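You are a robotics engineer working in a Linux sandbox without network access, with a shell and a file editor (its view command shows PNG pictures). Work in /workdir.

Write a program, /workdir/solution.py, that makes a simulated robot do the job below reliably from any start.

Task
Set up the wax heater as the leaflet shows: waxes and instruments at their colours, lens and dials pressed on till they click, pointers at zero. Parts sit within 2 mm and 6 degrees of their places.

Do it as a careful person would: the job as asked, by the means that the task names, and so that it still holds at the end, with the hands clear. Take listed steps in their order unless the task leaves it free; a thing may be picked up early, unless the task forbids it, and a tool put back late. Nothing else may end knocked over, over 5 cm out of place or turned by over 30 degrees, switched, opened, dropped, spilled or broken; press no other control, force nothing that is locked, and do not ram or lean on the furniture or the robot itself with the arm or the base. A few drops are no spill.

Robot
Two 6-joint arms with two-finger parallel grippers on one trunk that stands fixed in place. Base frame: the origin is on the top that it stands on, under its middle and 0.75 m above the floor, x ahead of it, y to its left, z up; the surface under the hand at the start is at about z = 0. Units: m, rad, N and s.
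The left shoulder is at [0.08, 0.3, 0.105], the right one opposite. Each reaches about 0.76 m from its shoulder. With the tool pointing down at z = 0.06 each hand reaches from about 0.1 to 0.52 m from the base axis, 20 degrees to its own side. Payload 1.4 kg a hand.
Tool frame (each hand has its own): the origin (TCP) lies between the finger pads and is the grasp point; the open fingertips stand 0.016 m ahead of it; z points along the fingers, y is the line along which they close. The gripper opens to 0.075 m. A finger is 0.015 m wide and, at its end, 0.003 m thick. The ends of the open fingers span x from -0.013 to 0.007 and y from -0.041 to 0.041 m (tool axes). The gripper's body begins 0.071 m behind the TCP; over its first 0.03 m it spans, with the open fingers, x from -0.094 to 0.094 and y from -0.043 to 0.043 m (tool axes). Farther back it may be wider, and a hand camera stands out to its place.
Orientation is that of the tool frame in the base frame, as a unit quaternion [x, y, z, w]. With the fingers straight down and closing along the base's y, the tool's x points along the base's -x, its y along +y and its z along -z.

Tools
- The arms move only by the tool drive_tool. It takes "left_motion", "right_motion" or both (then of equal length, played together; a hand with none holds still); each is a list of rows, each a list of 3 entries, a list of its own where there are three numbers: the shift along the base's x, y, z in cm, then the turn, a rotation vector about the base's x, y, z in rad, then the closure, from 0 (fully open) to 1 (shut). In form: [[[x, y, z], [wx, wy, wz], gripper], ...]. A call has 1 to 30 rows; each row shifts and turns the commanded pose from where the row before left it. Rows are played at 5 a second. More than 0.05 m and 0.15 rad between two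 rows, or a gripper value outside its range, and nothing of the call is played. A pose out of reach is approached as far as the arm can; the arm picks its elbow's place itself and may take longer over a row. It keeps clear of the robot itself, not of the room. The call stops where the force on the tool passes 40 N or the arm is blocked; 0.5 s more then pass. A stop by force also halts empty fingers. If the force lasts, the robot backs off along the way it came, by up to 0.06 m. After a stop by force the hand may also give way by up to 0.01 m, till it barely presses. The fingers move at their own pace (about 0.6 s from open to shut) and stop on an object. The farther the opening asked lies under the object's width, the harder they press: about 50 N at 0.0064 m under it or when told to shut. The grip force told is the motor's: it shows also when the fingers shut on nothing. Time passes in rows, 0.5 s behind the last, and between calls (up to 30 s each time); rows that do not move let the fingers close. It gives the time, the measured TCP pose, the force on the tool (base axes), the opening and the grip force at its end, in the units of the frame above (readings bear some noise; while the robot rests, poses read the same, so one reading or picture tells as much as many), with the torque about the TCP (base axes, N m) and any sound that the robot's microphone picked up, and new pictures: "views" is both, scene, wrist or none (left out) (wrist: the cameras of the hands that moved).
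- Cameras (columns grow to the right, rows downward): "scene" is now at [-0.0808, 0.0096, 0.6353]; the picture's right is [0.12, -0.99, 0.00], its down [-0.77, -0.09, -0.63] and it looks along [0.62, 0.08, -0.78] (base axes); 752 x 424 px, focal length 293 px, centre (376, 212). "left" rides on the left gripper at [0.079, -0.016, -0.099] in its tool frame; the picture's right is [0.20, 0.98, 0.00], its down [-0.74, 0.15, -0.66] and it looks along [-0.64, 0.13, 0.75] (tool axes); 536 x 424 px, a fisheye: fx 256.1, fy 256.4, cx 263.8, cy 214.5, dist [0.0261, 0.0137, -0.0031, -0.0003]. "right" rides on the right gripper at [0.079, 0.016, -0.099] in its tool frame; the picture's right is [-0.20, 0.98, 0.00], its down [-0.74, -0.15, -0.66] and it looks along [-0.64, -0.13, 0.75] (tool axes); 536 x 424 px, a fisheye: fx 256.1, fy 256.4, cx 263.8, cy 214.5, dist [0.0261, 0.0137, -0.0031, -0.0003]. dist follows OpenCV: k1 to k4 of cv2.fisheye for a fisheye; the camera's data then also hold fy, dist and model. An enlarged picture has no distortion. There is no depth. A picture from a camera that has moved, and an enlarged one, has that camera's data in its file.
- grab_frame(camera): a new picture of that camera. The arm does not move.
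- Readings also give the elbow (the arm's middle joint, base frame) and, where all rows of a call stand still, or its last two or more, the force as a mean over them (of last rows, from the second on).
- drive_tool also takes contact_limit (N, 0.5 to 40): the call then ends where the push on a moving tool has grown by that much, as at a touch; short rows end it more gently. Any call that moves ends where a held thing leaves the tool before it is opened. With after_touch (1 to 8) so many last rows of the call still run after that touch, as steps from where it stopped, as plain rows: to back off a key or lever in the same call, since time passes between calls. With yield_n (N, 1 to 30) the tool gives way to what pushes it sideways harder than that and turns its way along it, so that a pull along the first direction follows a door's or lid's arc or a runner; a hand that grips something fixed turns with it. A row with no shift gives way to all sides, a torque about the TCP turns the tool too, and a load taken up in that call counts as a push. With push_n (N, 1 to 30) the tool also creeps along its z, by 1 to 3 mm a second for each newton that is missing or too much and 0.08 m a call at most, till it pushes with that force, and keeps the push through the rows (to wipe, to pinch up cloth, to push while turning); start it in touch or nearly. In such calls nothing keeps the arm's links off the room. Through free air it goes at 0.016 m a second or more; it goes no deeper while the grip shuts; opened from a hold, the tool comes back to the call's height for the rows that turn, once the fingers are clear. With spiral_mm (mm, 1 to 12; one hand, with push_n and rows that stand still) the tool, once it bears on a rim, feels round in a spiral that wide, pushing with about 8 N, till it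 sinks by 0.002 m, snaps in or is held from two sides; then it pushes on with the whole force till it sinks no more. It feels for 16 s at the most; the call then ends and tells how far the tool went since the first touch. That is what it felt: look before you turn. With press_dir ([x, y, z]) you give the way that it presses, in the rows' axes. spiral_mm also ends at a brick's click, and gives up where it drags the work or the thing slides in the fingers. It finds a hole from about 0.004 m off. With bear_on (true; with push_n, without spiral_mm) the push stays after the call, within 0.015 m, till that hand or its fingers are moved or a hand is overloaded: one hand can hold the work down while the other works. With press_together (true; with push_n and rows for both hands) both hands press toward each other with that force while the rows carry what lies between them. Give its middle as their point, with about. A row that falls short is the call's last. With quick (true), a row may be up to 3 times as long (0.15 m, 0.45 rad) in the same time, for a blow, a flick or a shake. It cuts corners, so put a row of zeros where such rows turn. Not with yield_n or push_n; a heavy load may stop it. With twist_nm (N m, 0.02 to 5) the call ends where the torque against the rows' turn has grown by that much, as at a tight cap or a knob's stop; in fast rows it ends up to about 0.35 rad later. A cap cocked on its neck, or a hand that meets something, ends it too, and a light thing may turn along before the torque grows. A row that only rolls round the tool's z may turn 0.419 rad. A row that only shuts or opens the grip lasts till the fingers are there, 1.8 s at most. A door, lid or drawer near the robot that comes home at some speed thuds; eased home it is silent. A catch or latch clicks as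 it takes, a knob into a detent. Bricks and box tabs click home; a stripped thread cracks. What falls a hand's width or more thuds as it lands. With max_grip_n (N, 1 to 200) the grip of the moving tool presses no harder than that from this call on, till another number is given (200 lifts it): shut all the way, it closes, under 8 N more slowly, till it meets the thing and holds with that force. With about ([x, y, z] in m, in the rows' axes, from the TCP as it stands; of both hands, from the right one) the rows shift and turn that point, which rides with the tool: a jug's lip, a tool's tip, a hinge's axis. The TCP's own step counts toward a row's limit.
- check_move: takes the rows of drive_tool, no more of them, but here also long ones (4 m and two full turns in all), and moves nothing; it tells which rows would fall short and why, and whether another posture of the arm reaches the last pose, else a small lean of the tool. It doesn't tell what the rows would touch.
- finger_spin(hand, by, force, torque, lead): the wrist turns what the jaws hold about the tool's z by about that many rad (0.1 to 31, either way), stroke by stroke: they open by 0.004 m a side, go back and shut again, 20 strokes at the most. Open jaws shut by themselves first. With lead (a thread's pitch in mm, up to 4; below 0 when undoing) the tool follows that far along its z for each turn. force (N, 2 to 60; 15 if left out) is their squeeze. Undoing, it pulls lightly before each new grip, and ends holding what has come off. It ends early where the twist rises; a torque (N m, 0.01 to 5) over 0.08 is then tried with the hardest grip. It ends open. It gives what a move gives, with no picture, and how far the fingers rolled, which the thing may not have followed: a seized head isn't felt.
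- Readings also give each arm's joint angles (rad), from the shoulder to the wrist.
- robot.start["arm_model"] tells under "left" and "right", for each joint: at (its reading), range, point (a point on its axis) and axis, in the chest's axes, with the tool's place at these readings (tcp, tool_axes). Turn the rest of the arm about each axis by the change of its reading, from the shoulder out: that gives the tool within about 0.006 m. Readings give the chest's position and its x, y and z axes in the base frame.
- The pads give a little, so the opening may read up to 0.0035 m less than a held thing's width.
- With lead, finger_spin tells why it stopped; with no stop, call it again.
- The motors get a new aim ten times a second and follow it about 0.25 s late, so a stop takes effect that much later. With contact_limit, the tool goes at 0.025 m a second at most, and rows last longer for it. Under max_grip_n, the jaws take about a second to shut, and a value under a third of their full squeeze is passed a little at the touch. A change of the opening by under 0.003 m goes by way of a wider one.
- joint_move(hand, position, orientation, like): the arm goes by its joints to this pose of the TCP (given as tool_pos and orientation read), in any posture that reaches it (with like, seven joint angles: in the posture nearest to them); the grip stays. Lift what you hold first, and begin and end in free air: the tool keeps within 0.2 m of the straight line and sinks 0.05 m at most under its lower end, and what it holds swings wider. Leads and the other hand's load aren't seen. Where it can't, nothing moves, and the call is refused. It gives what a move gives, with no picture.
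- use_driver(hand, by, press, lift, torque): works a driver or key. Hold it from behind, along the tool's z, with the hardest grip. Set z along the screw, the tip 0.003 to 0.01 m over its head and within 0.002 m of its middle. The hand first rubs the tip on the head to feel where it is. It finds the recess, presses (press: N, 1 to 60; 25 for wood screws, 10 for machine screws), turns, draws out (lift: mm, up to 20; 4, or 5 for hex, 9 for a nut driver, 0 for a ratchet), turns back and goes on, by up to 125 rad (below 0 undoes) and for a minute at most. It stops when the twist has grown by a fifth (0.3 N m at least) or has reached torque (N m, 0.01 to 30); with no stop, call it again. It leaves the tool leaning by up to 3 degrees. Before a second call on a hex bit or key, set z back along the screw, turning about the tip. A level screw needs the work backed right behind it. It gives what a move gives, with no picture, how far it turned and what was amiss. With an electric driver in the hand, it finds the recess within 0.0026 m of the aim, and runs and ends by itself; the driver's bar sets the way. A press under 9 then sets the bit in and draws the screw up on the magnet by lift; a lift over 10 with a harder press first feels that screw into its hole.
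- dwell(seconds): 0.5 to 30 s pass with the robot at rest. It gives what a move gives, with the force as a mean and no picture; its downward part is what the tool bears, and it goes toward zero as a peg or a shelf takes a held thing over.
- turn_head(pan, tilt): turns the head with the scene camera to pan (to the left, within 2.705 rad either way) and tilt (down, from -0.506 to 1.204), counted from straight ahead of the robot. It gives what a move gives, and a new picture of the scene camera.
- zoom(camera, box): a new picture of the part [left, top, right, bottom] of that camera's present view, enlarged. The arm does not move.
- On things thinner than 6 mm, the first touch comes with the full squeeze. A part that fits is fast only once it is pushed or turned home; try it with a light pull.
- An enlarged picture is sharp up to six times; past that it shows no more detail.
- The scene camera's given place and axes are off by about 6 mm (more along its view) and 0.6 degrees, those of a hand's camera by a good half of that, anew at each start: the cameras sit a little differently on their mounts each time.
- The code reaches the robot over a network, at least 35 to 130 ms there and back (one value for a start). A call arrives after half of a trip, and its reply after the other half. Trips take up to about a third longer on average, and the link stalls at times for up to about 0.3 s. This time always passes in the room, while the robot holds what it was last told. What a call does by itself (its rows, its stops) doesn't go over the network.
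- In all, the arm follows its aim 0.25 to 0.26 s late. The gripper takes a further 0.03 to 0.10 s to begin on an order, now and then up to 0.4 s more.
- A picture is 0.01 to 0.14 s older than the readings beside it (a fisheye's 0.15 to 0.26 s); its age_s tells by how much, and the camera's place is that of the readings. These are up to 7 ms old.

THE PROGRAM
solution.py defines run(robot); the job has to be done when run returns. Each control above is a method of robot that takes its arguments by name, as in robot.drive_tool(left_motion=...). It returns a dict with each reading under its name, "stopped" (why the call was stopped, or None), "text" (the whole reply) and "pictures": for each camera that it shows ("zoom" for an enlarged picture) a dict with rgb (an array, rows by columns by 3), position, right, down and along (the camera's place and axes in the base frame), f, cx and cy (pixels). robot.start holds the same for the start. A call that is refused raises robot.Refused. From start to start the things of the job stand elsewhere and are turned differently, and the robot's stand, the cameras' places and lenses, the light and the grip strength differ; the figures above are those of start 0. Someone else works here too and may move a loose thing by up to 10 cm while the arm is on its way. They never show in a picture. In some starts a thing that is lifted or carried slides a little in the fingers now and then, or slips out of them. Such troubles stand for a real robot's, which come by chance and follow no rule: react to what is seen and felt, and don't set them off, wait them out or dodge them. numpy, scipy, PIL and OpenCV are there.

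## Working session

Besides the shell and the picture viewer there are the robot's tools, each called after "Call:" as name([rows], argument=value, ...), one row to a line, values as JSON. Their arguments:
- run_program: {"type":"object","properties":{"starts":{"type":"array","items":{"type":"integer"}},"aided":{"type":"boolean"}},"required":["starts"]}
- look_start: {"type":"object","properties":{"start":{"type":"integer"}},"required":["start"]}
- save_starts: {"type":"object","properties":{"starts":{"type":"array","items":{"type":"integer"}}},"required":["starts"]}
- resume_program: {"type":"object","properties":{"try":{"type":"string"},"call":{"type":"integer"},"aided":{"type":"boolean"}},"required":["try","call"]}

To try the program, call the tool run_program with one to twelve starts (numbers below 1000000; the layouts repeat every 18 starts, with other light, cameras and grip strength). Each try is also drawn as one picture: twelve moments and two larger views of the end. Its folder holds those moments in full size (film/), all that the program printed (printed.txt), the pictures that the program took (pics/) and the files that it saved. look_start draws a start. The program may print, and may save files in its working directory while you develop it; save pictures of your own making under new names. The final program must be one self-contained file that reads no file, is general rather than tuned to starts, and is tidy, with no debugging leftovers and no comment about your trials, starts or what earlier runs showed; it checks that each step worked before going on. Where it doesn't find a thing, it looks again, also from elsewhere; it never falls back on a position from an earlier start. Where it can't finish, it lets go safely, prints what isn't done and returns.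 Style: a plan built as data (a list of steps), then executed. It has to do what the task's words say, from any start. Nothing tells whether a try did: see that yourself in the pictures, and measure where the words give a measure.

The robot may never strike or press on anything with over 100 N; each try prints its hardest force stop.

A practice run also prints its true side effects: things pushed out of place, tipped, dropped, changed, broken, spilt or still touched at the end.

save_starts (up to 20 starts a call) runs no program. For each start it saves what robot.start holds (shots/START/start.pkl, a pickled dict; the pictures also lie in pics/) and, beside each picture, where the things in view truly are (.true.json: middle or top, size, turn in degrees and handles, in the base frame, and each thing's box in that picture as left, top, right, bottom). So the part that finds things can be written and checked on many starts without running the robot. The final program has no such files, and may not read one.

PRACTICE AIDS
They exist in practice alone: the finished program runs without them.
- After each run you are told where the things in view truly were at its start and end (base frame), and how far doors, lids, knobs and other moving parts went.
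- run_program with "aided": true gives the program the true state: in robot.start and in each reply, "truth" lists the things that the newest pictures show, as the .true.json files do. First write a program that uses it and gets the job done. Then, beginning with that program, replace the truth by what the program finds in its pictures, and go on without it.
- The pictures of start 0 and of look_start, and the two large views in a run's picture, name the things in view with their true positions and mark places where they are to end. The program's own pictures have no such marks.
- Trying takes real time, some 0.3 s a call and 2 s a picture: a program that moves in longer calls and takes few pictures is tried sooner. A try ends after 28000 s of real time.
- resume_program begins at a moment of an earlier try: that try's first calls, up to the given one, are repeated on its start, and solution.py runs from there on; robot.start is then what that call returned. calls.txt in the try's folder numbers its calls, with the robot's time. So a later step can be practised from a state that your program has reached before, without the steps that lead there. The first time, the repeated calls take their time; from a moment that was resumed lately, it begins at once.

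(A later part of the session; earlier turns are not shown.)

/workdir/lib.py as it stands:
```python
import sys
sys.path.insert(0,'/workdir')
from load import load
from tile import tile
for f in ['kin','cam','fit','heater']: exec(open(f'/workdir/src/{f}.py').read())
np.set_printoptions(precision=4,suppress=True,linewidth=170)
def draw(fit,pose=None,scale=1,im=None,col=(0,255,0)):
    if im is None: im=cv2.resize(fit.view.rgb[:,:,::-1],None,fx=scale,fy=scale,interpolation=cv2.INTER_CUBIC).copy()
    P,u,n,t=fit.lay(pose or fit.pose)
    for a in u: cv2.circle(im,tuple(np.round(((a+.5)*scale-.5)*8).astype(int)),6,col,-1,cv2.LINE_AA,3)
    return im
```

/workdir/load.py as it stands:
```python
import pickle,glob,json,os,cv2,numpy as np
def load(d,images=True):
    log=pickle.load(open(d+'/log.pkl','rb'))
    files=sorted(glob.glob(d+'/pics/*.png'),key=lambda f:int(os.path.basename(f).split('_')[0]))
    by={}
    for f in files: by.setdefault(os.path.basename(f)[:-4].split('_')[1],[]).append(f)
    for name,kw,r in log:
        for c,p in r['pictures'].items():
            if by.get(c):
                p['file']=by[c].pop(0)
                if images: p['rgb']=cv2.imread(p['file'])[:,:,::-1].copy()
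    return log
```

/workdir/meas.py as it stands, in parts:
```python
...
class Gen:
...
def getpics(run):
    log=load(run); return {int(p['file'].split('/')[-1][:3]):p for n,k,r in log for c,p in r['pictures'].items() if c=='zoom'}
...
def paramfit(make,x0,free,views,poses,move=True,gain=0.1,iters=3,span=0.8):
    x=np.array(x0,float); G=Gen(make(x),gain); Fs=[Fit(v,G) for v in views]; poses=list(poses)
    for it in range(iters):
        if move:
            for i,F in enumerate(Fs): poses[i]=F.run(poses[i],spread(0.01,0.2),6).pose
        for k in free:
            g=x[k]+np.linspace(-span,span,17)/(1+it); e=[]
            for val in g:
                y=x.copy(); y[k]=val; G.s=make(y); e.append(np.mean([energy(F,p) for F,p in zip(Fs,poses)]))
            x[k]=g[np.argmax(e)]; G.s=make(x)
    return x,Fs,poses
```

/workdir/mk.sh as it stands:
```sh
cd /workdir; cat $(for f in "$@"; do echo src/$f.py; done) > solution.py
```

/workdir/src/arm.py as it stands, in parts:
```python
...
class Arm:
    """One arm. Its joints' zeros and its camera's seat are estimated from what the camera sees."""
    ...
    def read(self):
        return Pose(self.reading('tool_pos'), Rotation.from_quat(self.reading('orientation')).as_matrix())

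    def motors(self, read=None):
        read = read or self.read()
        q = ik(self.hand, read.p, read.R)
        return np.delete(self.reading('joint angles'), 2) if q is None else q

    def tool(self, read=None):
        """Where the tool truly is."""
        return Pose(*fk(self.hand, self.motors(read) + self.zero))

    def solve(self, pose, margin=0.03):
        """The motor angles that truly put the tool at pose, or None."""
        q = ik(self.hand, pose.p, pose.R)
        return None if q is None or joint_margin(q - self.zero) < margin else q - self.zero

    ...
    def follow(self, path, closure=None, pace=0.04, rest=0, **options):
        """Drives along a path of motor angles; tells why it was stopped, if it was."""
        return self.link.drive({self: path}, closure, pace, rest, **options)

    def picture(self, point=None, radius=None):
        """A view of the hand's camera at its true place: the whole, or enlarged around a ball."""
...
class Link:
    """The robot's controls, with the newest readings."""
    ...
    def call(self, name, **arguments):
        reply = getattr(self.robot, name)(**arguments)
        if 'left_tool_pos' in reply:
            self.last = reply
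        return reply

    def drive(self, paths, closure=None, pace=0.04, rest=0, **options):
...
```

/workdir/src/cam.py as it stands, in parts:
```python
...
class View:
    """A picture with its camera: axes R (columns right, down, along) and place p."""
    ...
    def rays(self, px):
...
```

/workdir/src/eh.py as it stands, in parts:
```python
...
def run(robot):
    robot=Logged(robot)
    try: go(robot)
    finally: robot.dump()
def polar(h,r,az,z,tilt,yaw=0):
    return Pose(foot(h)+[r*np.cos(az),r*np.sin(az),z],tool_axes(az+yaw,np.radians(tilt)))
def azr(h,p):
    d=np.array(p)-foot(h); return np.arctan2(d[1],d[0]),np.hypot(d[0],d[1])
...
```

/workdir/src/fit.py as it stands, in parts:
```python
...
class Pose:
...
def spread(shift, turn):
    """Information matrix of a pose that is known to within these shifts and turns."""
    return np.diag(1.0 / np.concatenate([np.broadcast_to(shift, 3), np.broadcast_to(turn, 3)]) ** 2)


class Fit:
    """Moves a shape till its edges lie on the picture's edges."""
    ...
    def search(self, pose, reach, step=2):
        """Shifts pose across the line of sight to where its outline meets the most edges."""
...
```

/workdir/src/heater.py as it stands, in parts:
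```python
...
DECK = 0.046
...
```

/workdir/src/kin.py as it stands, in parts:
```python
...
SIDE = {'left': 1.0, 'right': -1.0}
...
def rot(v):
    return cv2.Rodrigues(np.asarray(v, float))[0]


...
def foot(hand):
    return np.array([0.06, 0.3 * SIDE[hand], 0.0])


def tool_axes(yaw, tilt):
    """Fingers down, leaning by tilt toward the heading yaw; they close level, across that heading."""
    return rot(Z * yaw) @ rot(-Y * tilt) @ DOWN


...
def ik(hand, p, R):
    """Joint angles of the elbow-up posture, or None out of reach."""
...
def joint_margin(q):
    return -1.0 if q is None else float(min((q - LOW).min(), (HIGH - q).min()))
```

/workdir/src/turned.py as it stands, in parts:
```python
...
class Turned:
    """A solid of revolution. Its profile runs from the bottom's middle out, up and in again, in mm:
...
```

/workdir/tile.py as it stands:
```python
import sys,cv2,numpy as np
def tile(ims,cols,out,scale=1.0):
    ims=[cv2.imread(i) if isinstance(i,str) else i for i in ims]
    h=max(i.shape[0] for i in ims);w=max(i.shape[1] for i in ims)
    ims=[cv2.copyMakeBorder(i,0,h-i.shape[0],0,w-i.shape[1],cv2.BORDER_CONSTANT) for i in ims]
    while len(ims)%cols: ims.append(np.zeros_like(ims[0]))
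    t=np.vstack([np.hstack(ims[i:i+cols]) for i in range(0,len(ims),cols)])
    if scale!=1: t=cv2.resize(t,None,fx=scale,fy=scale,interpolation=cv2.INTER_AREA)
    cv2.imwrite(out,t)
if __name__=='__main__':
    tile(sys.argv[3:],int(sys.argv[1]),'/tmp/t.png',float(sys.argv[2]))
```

View /tmp/t.png

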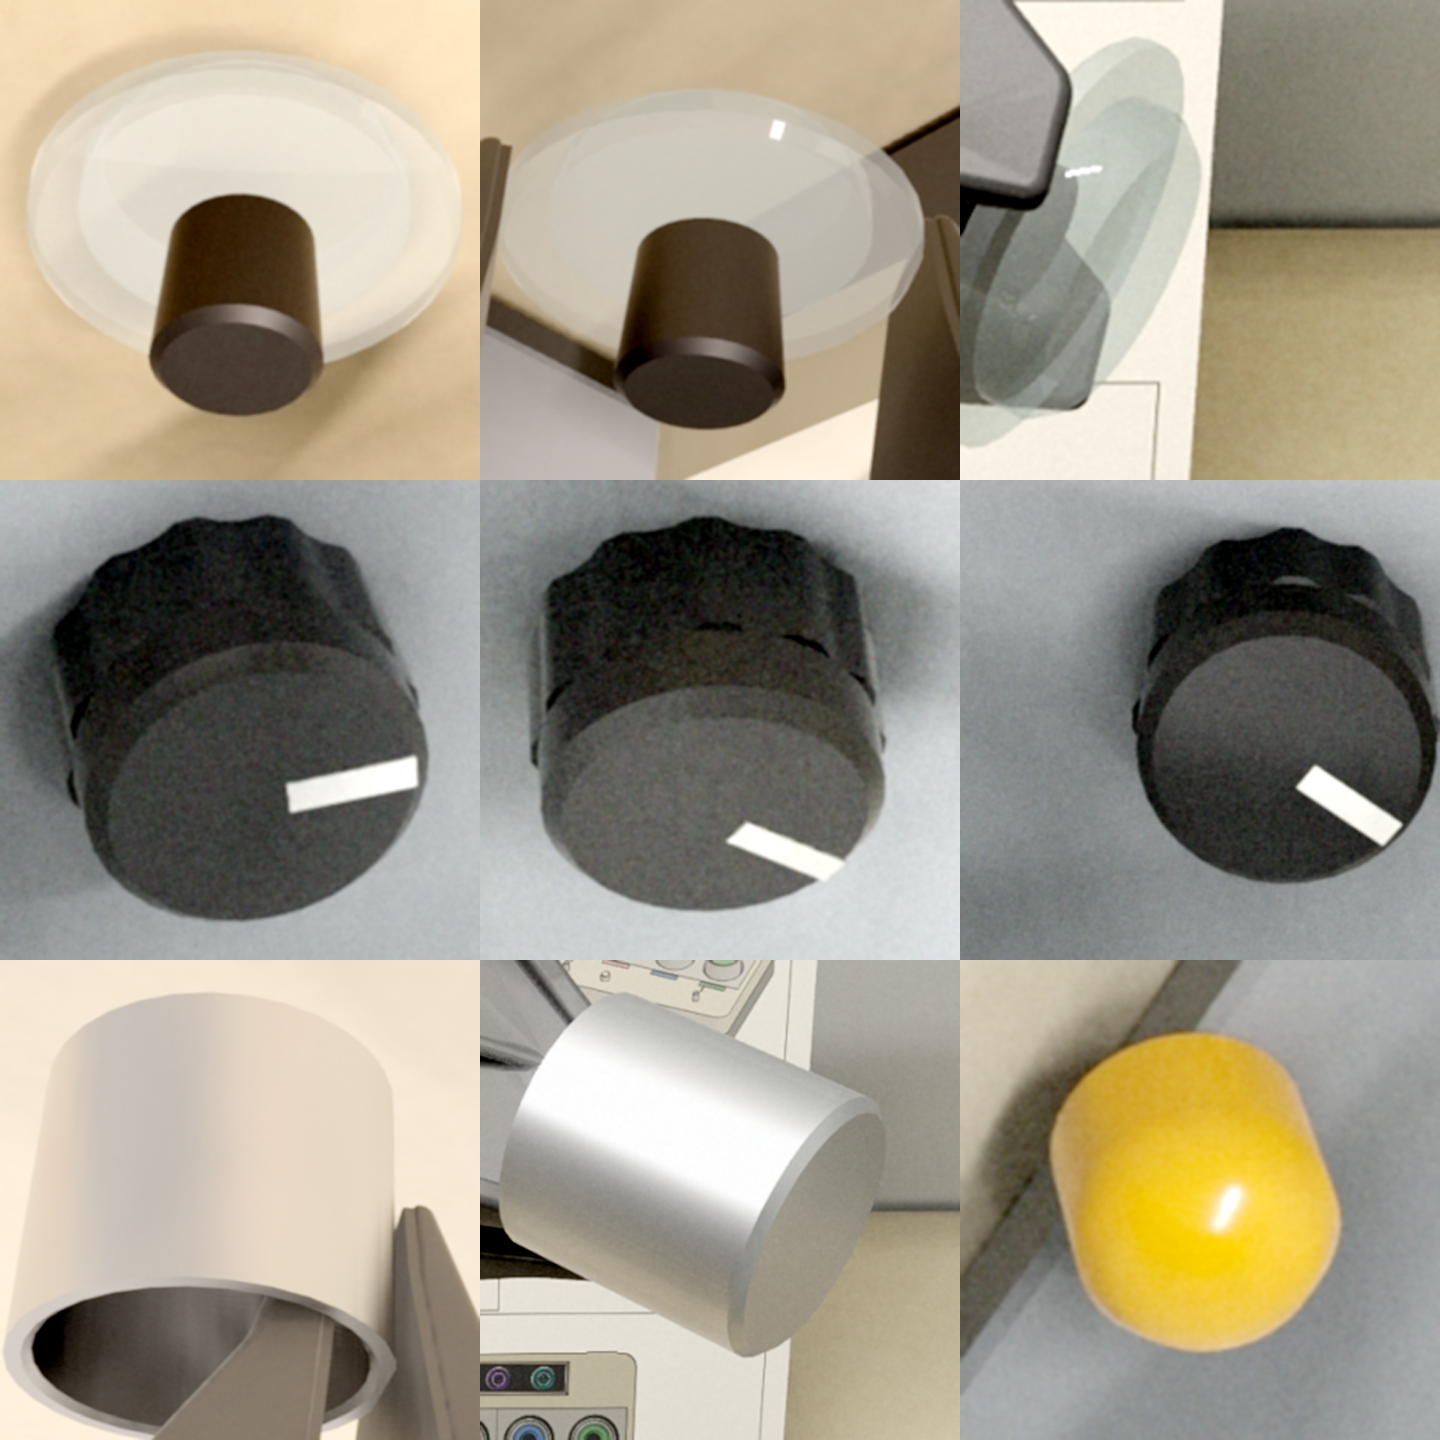

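```bash
cd /workdir; cat > /tmp/b.py <<'EOF'
from meas import *
p6=getpics('runs/006_start3'); p7=getpics('runs/007_start3')
def init(v,px,dist,zc,shape):
    d=v.rays(np.array(px,float)); P=Pose(v.p+d*dist-Z*zc)
    best=None
    for k in (0.9,1,1.1):
        F=Fit(v,Gen(shape)); P=Pose(v.p+d*dist*k-Z*zc); F.run(F.search(P,60,2),spread(0.02,0.07),25)
        if best is None or F.score>best.score: best=F
    return best.pose
ims=[]
def do(name,make,x0,free,items,zc,z0,span=0.8,gain=0.1,show=2):
    vs=[View(p) for p,_ in items]
    P=[init(v,px,(v.p[2]-z0-zc)/-v.rays(np.array(px,float))[2],zc,make(np.array(x0,float))) for v,(_,px) in zip(vs,items)]
    x,Fs,P=paramfit(make,x0,free,vs,P,True,gain,5,span); print(name,x,[round(F.score,2) for F in Fs],[np.round(p.p*1000) for p in P],[np.round(p.up,2) for p in P])
    for F,p in list(zip(Fs,P))[:show]: ims.append(draw(F,p))
    return Fs,P
EOF
cat > /tmp/a.py <<'EOF'
exec(open('/tmp/b.py').read())
do('lid',lambda x:Turned([(0,0,-1,0),(15,0,-1,0),(15,x[0],-1,0),(19.5,x[0],1,1),(19.5,x[1],1,0),(x[3],x[2],1,1),(x[3],23-x[4],1,1),(x[3]-x[4],23,1,1),(0,23,1,0)],0.0006),[5,7,9,7,1],range(5),[(p6[48],(275,270)),(p6[51],(275,260)),(p6[58],(270,260))][:2],0.012,0,1.0)
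do('dial',lambda x:Turned([(0,0,1,0),(12.5,0,1,0),(12.5,x[1],-1,0),(x[0],x[1]+.01,1,0),(x[0],16-x[2],1,1),(x[0]-x[2],16,1,1),(0,16,1,0)],0.0006),[12,10,1.2],range(3),[(p7[138],(200,220)),(p7[142],(210,290)),(p6[139],(255,265)),(p6[142],(255,260))],0.008,0.008)
def lens(x):
    a=np.linspace(0,np.pi/2,7)[:-1]
    return Turned([(0,0,1,0),(8,0,1,0)]+[(8*np.cos(t),x[0]+x[1]*np.sin(t),1,0) for t in a]+[(0,x[0]+x[1],1,0)],0.0005)
do('lens',lens,[10,5],range(2),[(p7[129],(205,255)),(p7[133],(170,340)),(p7[135],(200,380))],0.008,0.008,2.0)
do('pot',lambda x:Turned([(0,0,1,0),(18-x[1],0,1,0),(18,x[1],1,1),(18,x[0]-x[3],1,1),(18-x[3],x[0],1,1),(x[2],x[0],1,1),(x[2],2,1,0),(0,2,1,0)],0.0006),[38,1.3,16.3,0.4],range(1,4),[(p6[104],(150,240)),(p6[111],(130,240))],0.019,0)
tile(ims,4,'/tmp/t.png',0.7)
EOF
python3 - <<'EOF'
import sys; sys.path.insert(0,'/workdir'); exec(open('/tmp/a.py').read())
EOF
```

```text
lid [ 5.2438  7.2229  8.8812  6.8125 -1.0271] [0.49, 0.64] [array([248.,   9.,  -7.]), array([251.,   7.,  -7.])] [array([ 0.06, -0.02,  1.  ]), array([ 0.06, -0.02,  1.  ])]
dial [12.     11.0367  1.35  ] [0.79, 0.65, 0.68, 0.68] [array([ 249., -205.,    2.]), array([ 253., -206.,   17.]), array([ 254., -199.,   19.]), array([ 250., -200.,   17.])] [array([-0.07, -0.02,  1.  ]), array([-0.09, -0.03,  1.  ]), array([-0.07, -0.05,  1.  ]), array([-0.08, -0.05,  1.  ])]
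lens [9.5958 4.6292] [0.86, 0.9, 0.88] [array([ 219., -308.,    4.]), array([ 217., -318.,   12.]), array([ 204., -320.,   -1.])] [array([-0.11,  0.01,  0.99]), array([-0.11,  0.06,  0.99]), array([0.09, 0.1 , 0.99])]
pot [38.      1.5967 16.3133 -0.7783] [0.62, 0.8] [array([436., 463., -10.]), array([437., 465.,  -7.])] [array([0.08, 0.05, 1.  ]), array([ 0.07, -0.01,  1.  ])]<string>:15: RuntimeWarning: invalid value encountered in divide
```

View /tmp/t.png

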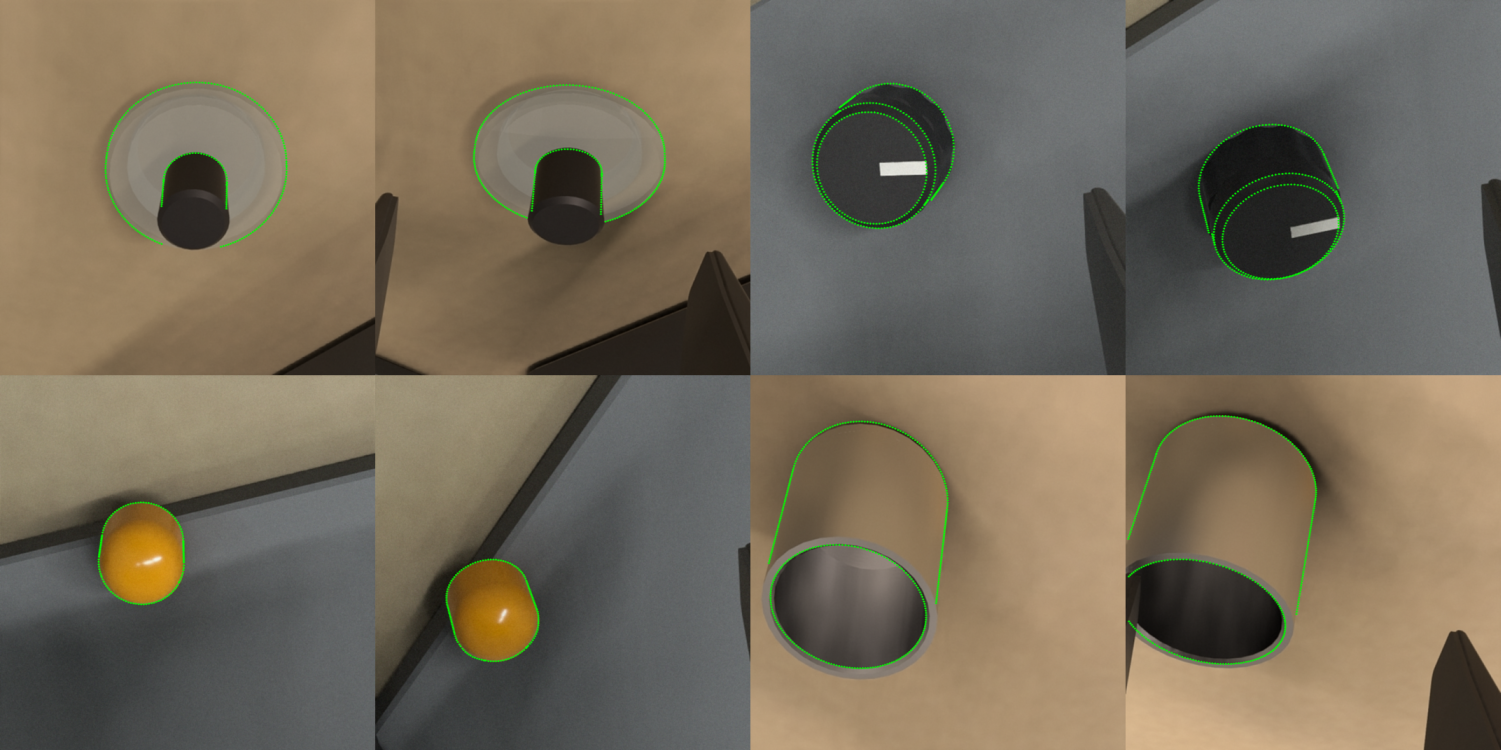

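```bash
cd /workdir; sed -i 's/g=x\[k\]+np.linspace(-span,span,17)\/(1+it); e=\[\]/g=x[k]+np.linspace(-span,span,17)\/(1+it); g=g[g>0.25] if x0[k]>0 else g; e=[]/' meas.py; cat > /tmp/a.py <<'EOF'
exec(open('/tmp/b.py').read())
do('lid',lambda x:Turned([(0,0,-1,0),(15,0,-1,0),(15,x[0],-1,0),(19.5,x[0],1,0),(19.5,x[1],1,0),(x[3],x[2],1,1),(x[3],x[5]-x[4],1,1),(x[3]-x[4],x[5],1,1),(0,x[5],1,0)],0.0006),[5.2,7.2,8.9,6.9,1,23],range(6),[(p6[48],(275,270)),(p6[51],(275,260))],0.012,0,0.5)
do('pot',lambda x:Turned([(0,0,1,0),(18-x[1],0,1,0),(18,x[1],1,0),(18,x[0]-x[4],1,0),(x[3],x[0]-x[4]/2,1,1),(x[3]-0.3,x[0],1,0),(x[2],x[0],1,1),(x[2],2,1,0),(0,2,1,0)],0.0006),[38,1.5,16.3,18.3,1],range(1,5),[(p6[104],(150,240)),(p6[111],(130,240)),(p6[122],(150,180))],0.019,0,0.4,show=3)
def enh(p,sc=1): 
    return cv2.resize(np.clip(p['rgb'][:,:,::-1]*1.5,0,255).astype(np.uint8),None,fx=sc,fy=sc)
ims+= [enh(p6[164]),enh(p6[177]),enh(p6[191])]
tile(ims,4,'/tmp/t.png',0.75)
for n in (164,177,191,197,204): print(n,p6[n]['f'],p6[n]['cx'],p6[n]['cy'],p6[n]['position'])
EOF
python3 - <<'EOF'
import sys; sys.path.insert(0,'/workdir'); exec(open('/tmp/a.py').read())
EOF
```

```text
lid [ 5.3292  7.475   9.1896  6.9042  0.3646 22.5417] [0.46, 0.57] [array([248.,   9.,  -7.]), array([251.,   7.,  -8.])] [array([ 0.06, -0.03,  1.  ]), array([ 0.06, -0.02,  1.  ])]
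pot [38.      1.4608 15.9433 18.1617  1.3717] [0.5, 0.46, 0.23] [array([436., 463., -10.]), array([438., 465.,  -9.]), array([459., 480.,  27.])] [array([0.08, 0.06, 0.99]), array([0.11, 0.  , 0.99]), array([-0.22, -0.08,  0.97])]
164 1181.3 302.3 756.3 [ 0.3206 -0.2379  0.2051]
177 525.7 266.0 339.8 [ 0.3238 -0.239   0.2027]
191 1158.9 304.2 780.4 [ 0.2775 -0.4145  0.1674]
197 1045.4 279.0 471.9 [ 0.2779 -0.4153  0.1159]
204 525.7 266.0 339.8 [ 0.2781 -0.4145  0.1645]
```

View /tmp/t.png

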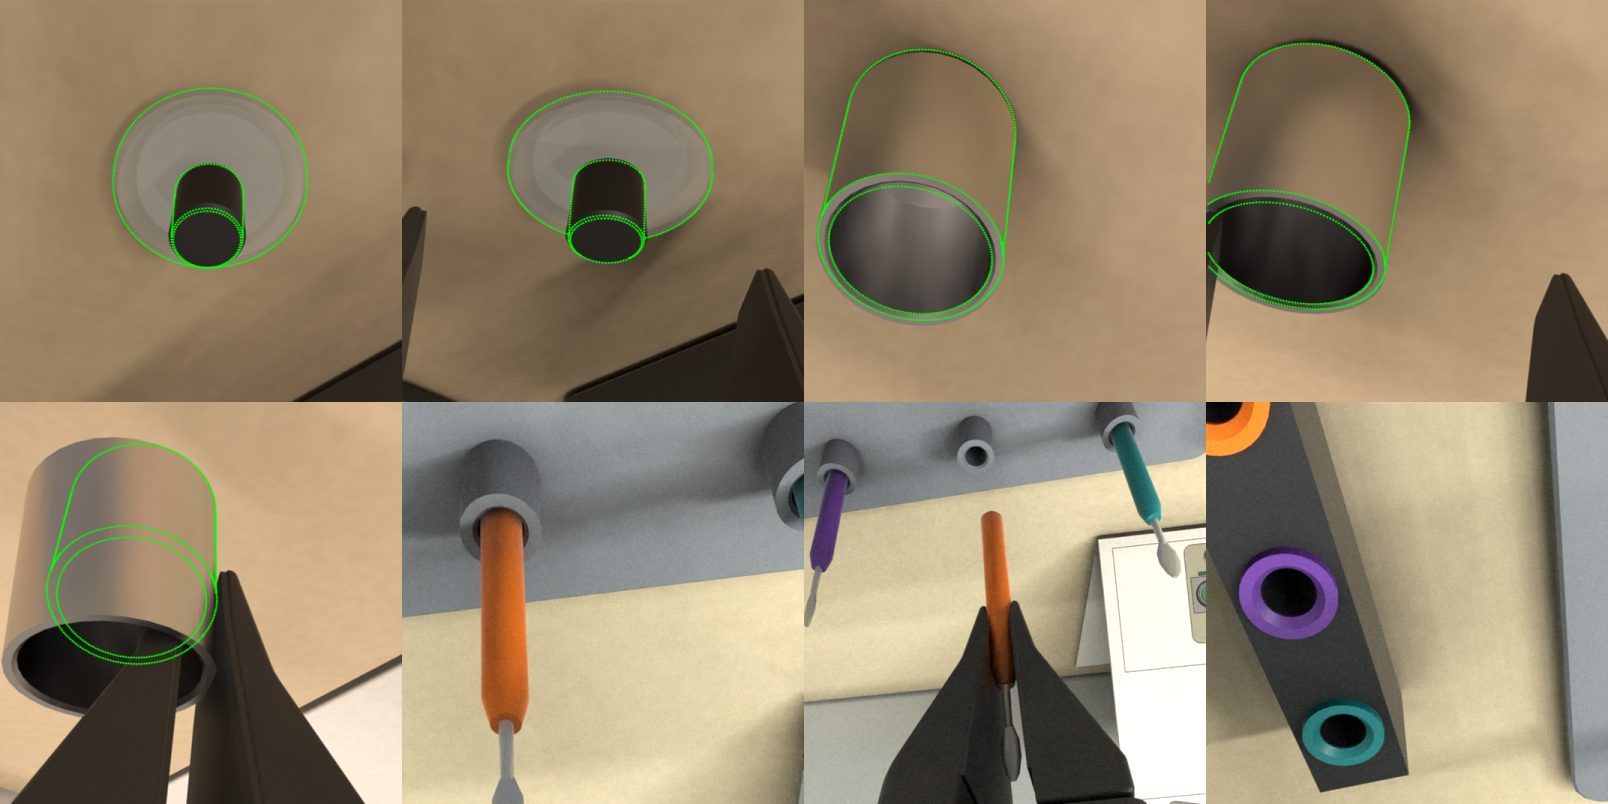

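```bash
cd /workdir
cat src/e2.py | head -30; python3 - <<'EOF'
from lib import *
for tilt in (-10,-25,-40):
  for r in (0.2,0.25,0.3,0.35):
    print(tilt,r,[ (z,round(joint_margin(ik('left',foot('left')+[r,0,z],tool_axes(0,np.radians(tilt)))),2)) for z in (0.05,0.1,0.15,0.2)])
EOF
```

```text
np.set_printoptions(precision=4,suppress=True,linewidth=150)
def pose(r,h): return np.array(r[h+'_tool_pos']), Rotation.from_quat(r[h+'_orientation']).as_matrix()
def run(robot):
    robot=Logged(robot)
    try: go(robot)
    finally: robot.dump()
def jrows(h,qs,g,n=None):
    out=[]
    for a,b in zip(qs[:-1],qs[1:]):
        k=2
        while True:
            P=[fk(h,a+(b-a)*t) for t in np.linspace(0,1,k+1)]
            st=[(q[0]-p[0],rotvec(q[1]@p[1].T)) for p,q in zip(P[:-1],P[1:])]
            if max(np.linalg.norm(s[0]) for s in st)<0.045 and max(np.linalg.norm(s[1]) for s in st)<0.14: break
            k+=1
        out+=[[list(map(float,s[0]*100)),list(map(float,s[1])),g] for s in st]
    return out
def go(robot):
    st={'r':robot.start}
    Q={h:ik(h,*pose(robot.start,h)) for h in SIDE}
    def move(g=0,**tg):
        m={h:jrows(h,[Q[h]]+v,g) for h,v in tg.items()}
        n=max(len(v) for v in m.values())+1
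        for h in m: m[h]+=[[[0,0,0],[0,0,0],g]]*(n-len(m[h])); Q[h]=tg[h][-1]
        for i in range(0,n,30):
            st['r']=r=robot.drive_tool(**{h+'_motion':v[i:i+30] for h,v in m.items()})
        for h in m:
            p,R=pose(r,h);pc,Rc=fk(h,Q[h]); print(robot.n,h,r['clock'],p,(p-pc)*1000,np.degrees(rotvec(R@Rc.T)),r['stopped'],r[h+'_wrist_force'])
    def P(h,r,az,z,tilt,yaw=0): 
        q=ik(h,foot(h)+[r*np.cos(az),r*np.sin(az),z],tool_axes(az+yaw,np.radians(tilt)))
-10 0.2 [(0.05, 0.39), (0.1, 0.19), (0.15, -0.01), (0.2, -0.21)]
-10 0.25 [(0.05, 0.35), (0.1, 0.16), (0.15, -0.04), (0.2, -0.25)]
-10 0.3 [(0.05, 0.28), (0.1, 0.09), (0.15, -0.11), (0.2, -0.36)]
-10 0.35 [(0.05, 0.16), (0.1, -0.04), (0.15, -0.27), (0.2, -1.0)]
-25 0.2 [(0.05, 0.19), (0.1, 0.0), (0.15, -0.19), (0.2, -0.39)]
-25 0.25 [(0.05, 0.11), (0.1, -0.07), (0.15, -0.27), (0.2, -0.48)]
-25 0.3 [(0.05, -0.02), (0.1, -0.2), (0.15, -0.41), (0.2, -0.74)]
-25 0.35 [(0.05, -0.22), (0.1, -0.46), (0.15, -1.0), (0.2, -1.0)]
-40 0.2 [(0.05, -0.0), (0.1, -0.17), (0.15, -0.35), (0.2, -0.55)]
-40 0.25 [(0.05, -0.13), (0.1, -0.29), (0.15, -0.47), (0.2, -0.69)]
-40 0.3 [(0.05, -0.31), (0.1, -0.49), (0.15, -0.73), (0.2, -1.0)]
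-40 0.35 [(0.05, -1.0), (0.1, -1.0), (0.15, -1.0), (0.2, -1.0)]
```

```bash
cd /workdir; sed -n 31,60p src/e2.py; python3 - <<'EOF'
from lib import *
import json,pickle
for n in range(18):
    s=pickle.load(open(f'shots/{n}/start.pkl','rb')); p=s['pictures']['scene']
    print(n,np.round(p['position'],3),round(p['f']),np.round(s['left_tool_pos'],2),np.round(s['right_tool_pos'],2),np.round(s['chest position'],4), np.round(s['pictures']['left']['f']), s['left_grip_width'])
print(s.keys())
EOF
```

```text
        return q if joint_margin(q)>0.02 else None
    H=[t for t in robot.start['truth'] if t['name']=='wax heater'][0]; hc=np.array(H['centre'])
    az={h:-SIDE[h]*Q[h][0] for h in SIDE}
    move(**{h:[P(h,0.3,az[h],0.2,25),P(h,0.25,0,0.28,45),P(h,0.2,0,0.5,90)] for h in SIDE})
    r=robot.turn_head(pan=0.0,tilt=1.02); c=r['pictures']['scene']
    print(_time.time(),_time.perf_counter())
    f=900
    for v in (-0.27,0.15):
        for u in (-0.75,0,0.75):
            b=[c['cx']+c['f']*(u-376/f),c['cy']+c['f']*(v-212/f),c['cx']+c['f']*(u+376/f),c['cy']+c['f']*(v+212/f)]
            try:
                z=robot.zoom(camera='scene',box=[float(x) for x in b]); p=z['pictures']['zoom']; print(np.round(b),p['f'],p['cx'],p['cy'])
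            except robot.Refused as e: print('refused',e)
    print(_time.time(),_time.perf_counter())
    d=hc+[0,0,0.027]-c['position']; u=d@c['right']/(d@c['along']); v=d@c['down']/(d@c['along']); f=1700
    robot.zoom(camera='scene',box=[float(x) for x in [c['cx']+c['f']*(u-376/f),c['cy']+c['f']*(v-212/f),c['cx']+c['f']*(u+376/f),c['cy']+c['f']*(v+212/f)]])
    for h in SIDE:
        d=hc-foot(h); a=np.arctan2(d[1],d[0]); rr=np.hypot(d[0],d[1])
        move(**{h:[P(h,0.25,0,0.28,45),P(h,0.25,a,0.22,25)]})
        for (r_,da,z,tilt,yaw) in [(0.25,0,0.2,20,0),(0.32,0,0.16,10,0),(0.32,0.3,0.16,10,-0.6),(0.32,0,0.16,10,0),(0.32,-0.3,0.16,10,0.6),(0.32,0,0.16,10,0),(min(rr,0.47),0,0.15,25,0),(min(rr,0.47),0,0.11,25,0),(min(rr,0.47),0,0.15,25,0),(min(rr-.03,0.45),0,0.15,25,0.5),(min(rr-.03,0.45),0,0.15,25,-0.5),(0.2,0,0.3,45,0)]:
            q=P(h,r_,a+da,z,tilt,yaw)
            if q is None: continue
            move(**{h:[q]}); robot.grab_frame(camera=h)
            if z==0.11:
                robot.zoom(camera=h,box=[168,20,368,180])
        move(**{h:[P(h,0.25,0,0.28,45),P(h,0.2,0,0.5,90)]})
    print(_time.time(),_time.perf_counter())
0 [-0.081  0.01   0.635] 293 [0.4  0.3  0.12] [ 0.4  -0.3   0.12] [0.     0.0001 0.1051] 256.0 0.0749
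1 [-0.092 -0.     0.622] 297 [0.4  0.3  0.12] [ 0.4  -0.3   0.12] [-0.0001 -0.0001  0.105 ] 256.0 0.0749
2 [-0.092 -0.028  0.627] 281 [0.39 0.3  0.12] [ 0.4  -0.3   0.12] [ 0.0001 -0.0001  0.1049] 256.0 0.075
3 [-0.077  0.008  0.64 ] 257 [0.39 0.3  0.11] [ 0.4  -0.3   0.12] [ 0.0001 -0.0001  0.1051] 256.0 0.075
4 [-0.094  0.009  0.621] 326 [0.4  0.3  0.12] [ 0.39 -0.22  0.12] [-0.0001  0.0001  0.1049] 256.0 0.0751
5 [-0.092 -0.008  0.623] 325 [0.4  0.3  0.11] [ 0.39 -0.3   0.12] [-0.0001  0.0001  0.105 ] 256.0 0.075
6 [-0.093 -0.031  0.628] 272 [0.4  0.3  0.12] [ 0.4  -0.3   0.12] [ 0.0001 -0.      0.1049] 256.0 0.075
7 [-0.086 -0.026  0.634] 335 [0.4  0.3  0.12] [ 0.2  -0.52  0.12] [-0.0002 -0.0001  0.105 ] 256.0 0.075
8 [-0.087 -0.013  0.628] 310 [0.4  0.3  0.12] [ 0.4  -0.3   0.12] [ 0.0002 -0.0001  0.1051] 256.0 0.075
9 [-0.09   0.003  0.624] 298 [0.39 0.3  0.12] [ 0.21 -0.52  0.12] [ 0.0001 -0.      0.1051] 256.0 0.0749
10 [-0.1    0.03   0.622] 265 [0.4  0.3  0.12] [ 0.4  -0.3   0.12] [-0.0001 -0.0001  0.1051] 256.0 0.075
11 [-0.091 -0.001  0.623] 309 [0.4  0.3  0.11] [ 0.4  -0.3   0.12] [0.0001 0.     0.1049] 256.0 0.0751
12 [-0.076 -0.006  0.628] 313 [0.4  0.3  0.12] [ 0.39 -0.3   0.13] [-0.     -0.0001  0.1049] 256.0 0.075
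13 [-0.079  0.002  0.638] 332 [0.4  0.3  0.12] [ 0.4  -0.3   0.12] [-0.     -0.0001  0.1051] 256.0 0.0749
14 [-0.095 -0.031  0.626] 340 [0.4  0.3  0.12] [ 0.18 -0.53  0.12] [-0.      0.0001  0.105 ] 256.0 0.0749
15 [-0.089  0.01   0.626] 272 [0.4  0.3  0.12] [ 0.4  -0.3   0.12] [-0.0001  0.      0.105 ] 256.0 0.075
16 [-0.092  0.008  0.623] 298 [0.4  0.3  0.12] [ 0.4  -0.3   0.12] [-0.0001  0.0001  0.105 ] 256.0 0.0751
17 [-0.086  0.021  0.631] 309 [0.19 0.63 0.12] [ 0.4  -0.3   0.12] [ 0.     -0.      0.1051] 256.0 0.075
dict_keys(['stopped', 'text', 'clock', 'left_tool_pos', 'left_orientation', 'left_wrist_force', 'left_torque', 'left_grip_width', 'left_grip_force', 'left_joint angles', 'left_elbow', 'right_tool_pos', 'right_orientation', 'right_wrist_force', 'right_torque', 'right_grip_width', 'right_grip_force', 'right_joint angles', 'right_elbow', 'chest position', 'chest axes', 'head pan, tilt', 'pictures', 'arm_model'])
```

```bash
cd /workdir; cat > src/e5.py <<'EOF'
def go(robot):
    L=Link(robot); A={h:Arm(L,h) for h in SIDE}
    H=[t for t in robot.start['truth'] if t['name']=='wax heater'][0]
    T=Pose([*H['centre'][:2],0],rot(Z*np.radians(H['yaw'])))
    L.drive({a:[a.solve(polar(h,0.3,azr(h,a.tool().p)[0],0.2,25)),a.solve(polar(h,0.25,0,0.28,45)),a.solve(polar(h,0.2,0,0.5,90))] for h,a in A.items()})
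    c=L.call('turn_head',pan=0.0,tilt=1.1)['pictures']['scene']; f=900
    for v in (-0.235,0.215):
        for u in (-0.76,0,0.76):
            b=[c['cx']+c['f']*(u-376/f),c['cy']+c['f']*(v-212/f),c['cx']+c['f']*(u+376/f),c['cy']+c['f']*(v+212/f)]
            L.call('zoom',camera='scene',box=[float(x) for x in np.clip(b,0,[752,424,752,424])])
    for cl in (0.8,0.0):
        L.drive({a:[a.motors(a.command)] for a in A.values()},closure=cl,rest=3)
        for a in A.values(): a.picture(a.tool()@[0,0,0.005],0.05)
    L.drive({a:[a.solve(polar(h,0.25,0,0.28,45))] for h,a in A.items()})
    for h,a in A.items():
        az,r=azr(h,T.p)
        for rr,da,z,t,yaw in [(r-0.17,0,0.18,15,0),(r-0.1,0.25,0.18,20,-0.7),(r-0.1,-0.25,0.18,20,0.7)]:
            q=a.solve(polar(h,np.clip(rr,0.2,0.4),az+da,z,t,yaw))
            if q is None: continue
            a.follow([q],rest=1); a.picture(T@[0,0,DECK],0.13)
        for az in (-0.3*SIDE[h],0.3*SIDE[h]):
            a.follow([a.solve(polar(h,0.2,az,0.18,15))],rest=1); a.picture(a.tool().p*[1,1,0]+[0.1,0,0],0.16)
        a.follow([a.solve(polar(h,0.25,0,0.28,45))])
EOF
sh mk.sh kin cam fit heater arm dev eh e5; python3 mock.py 0 7 14 17
```

```text
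(no output)
```

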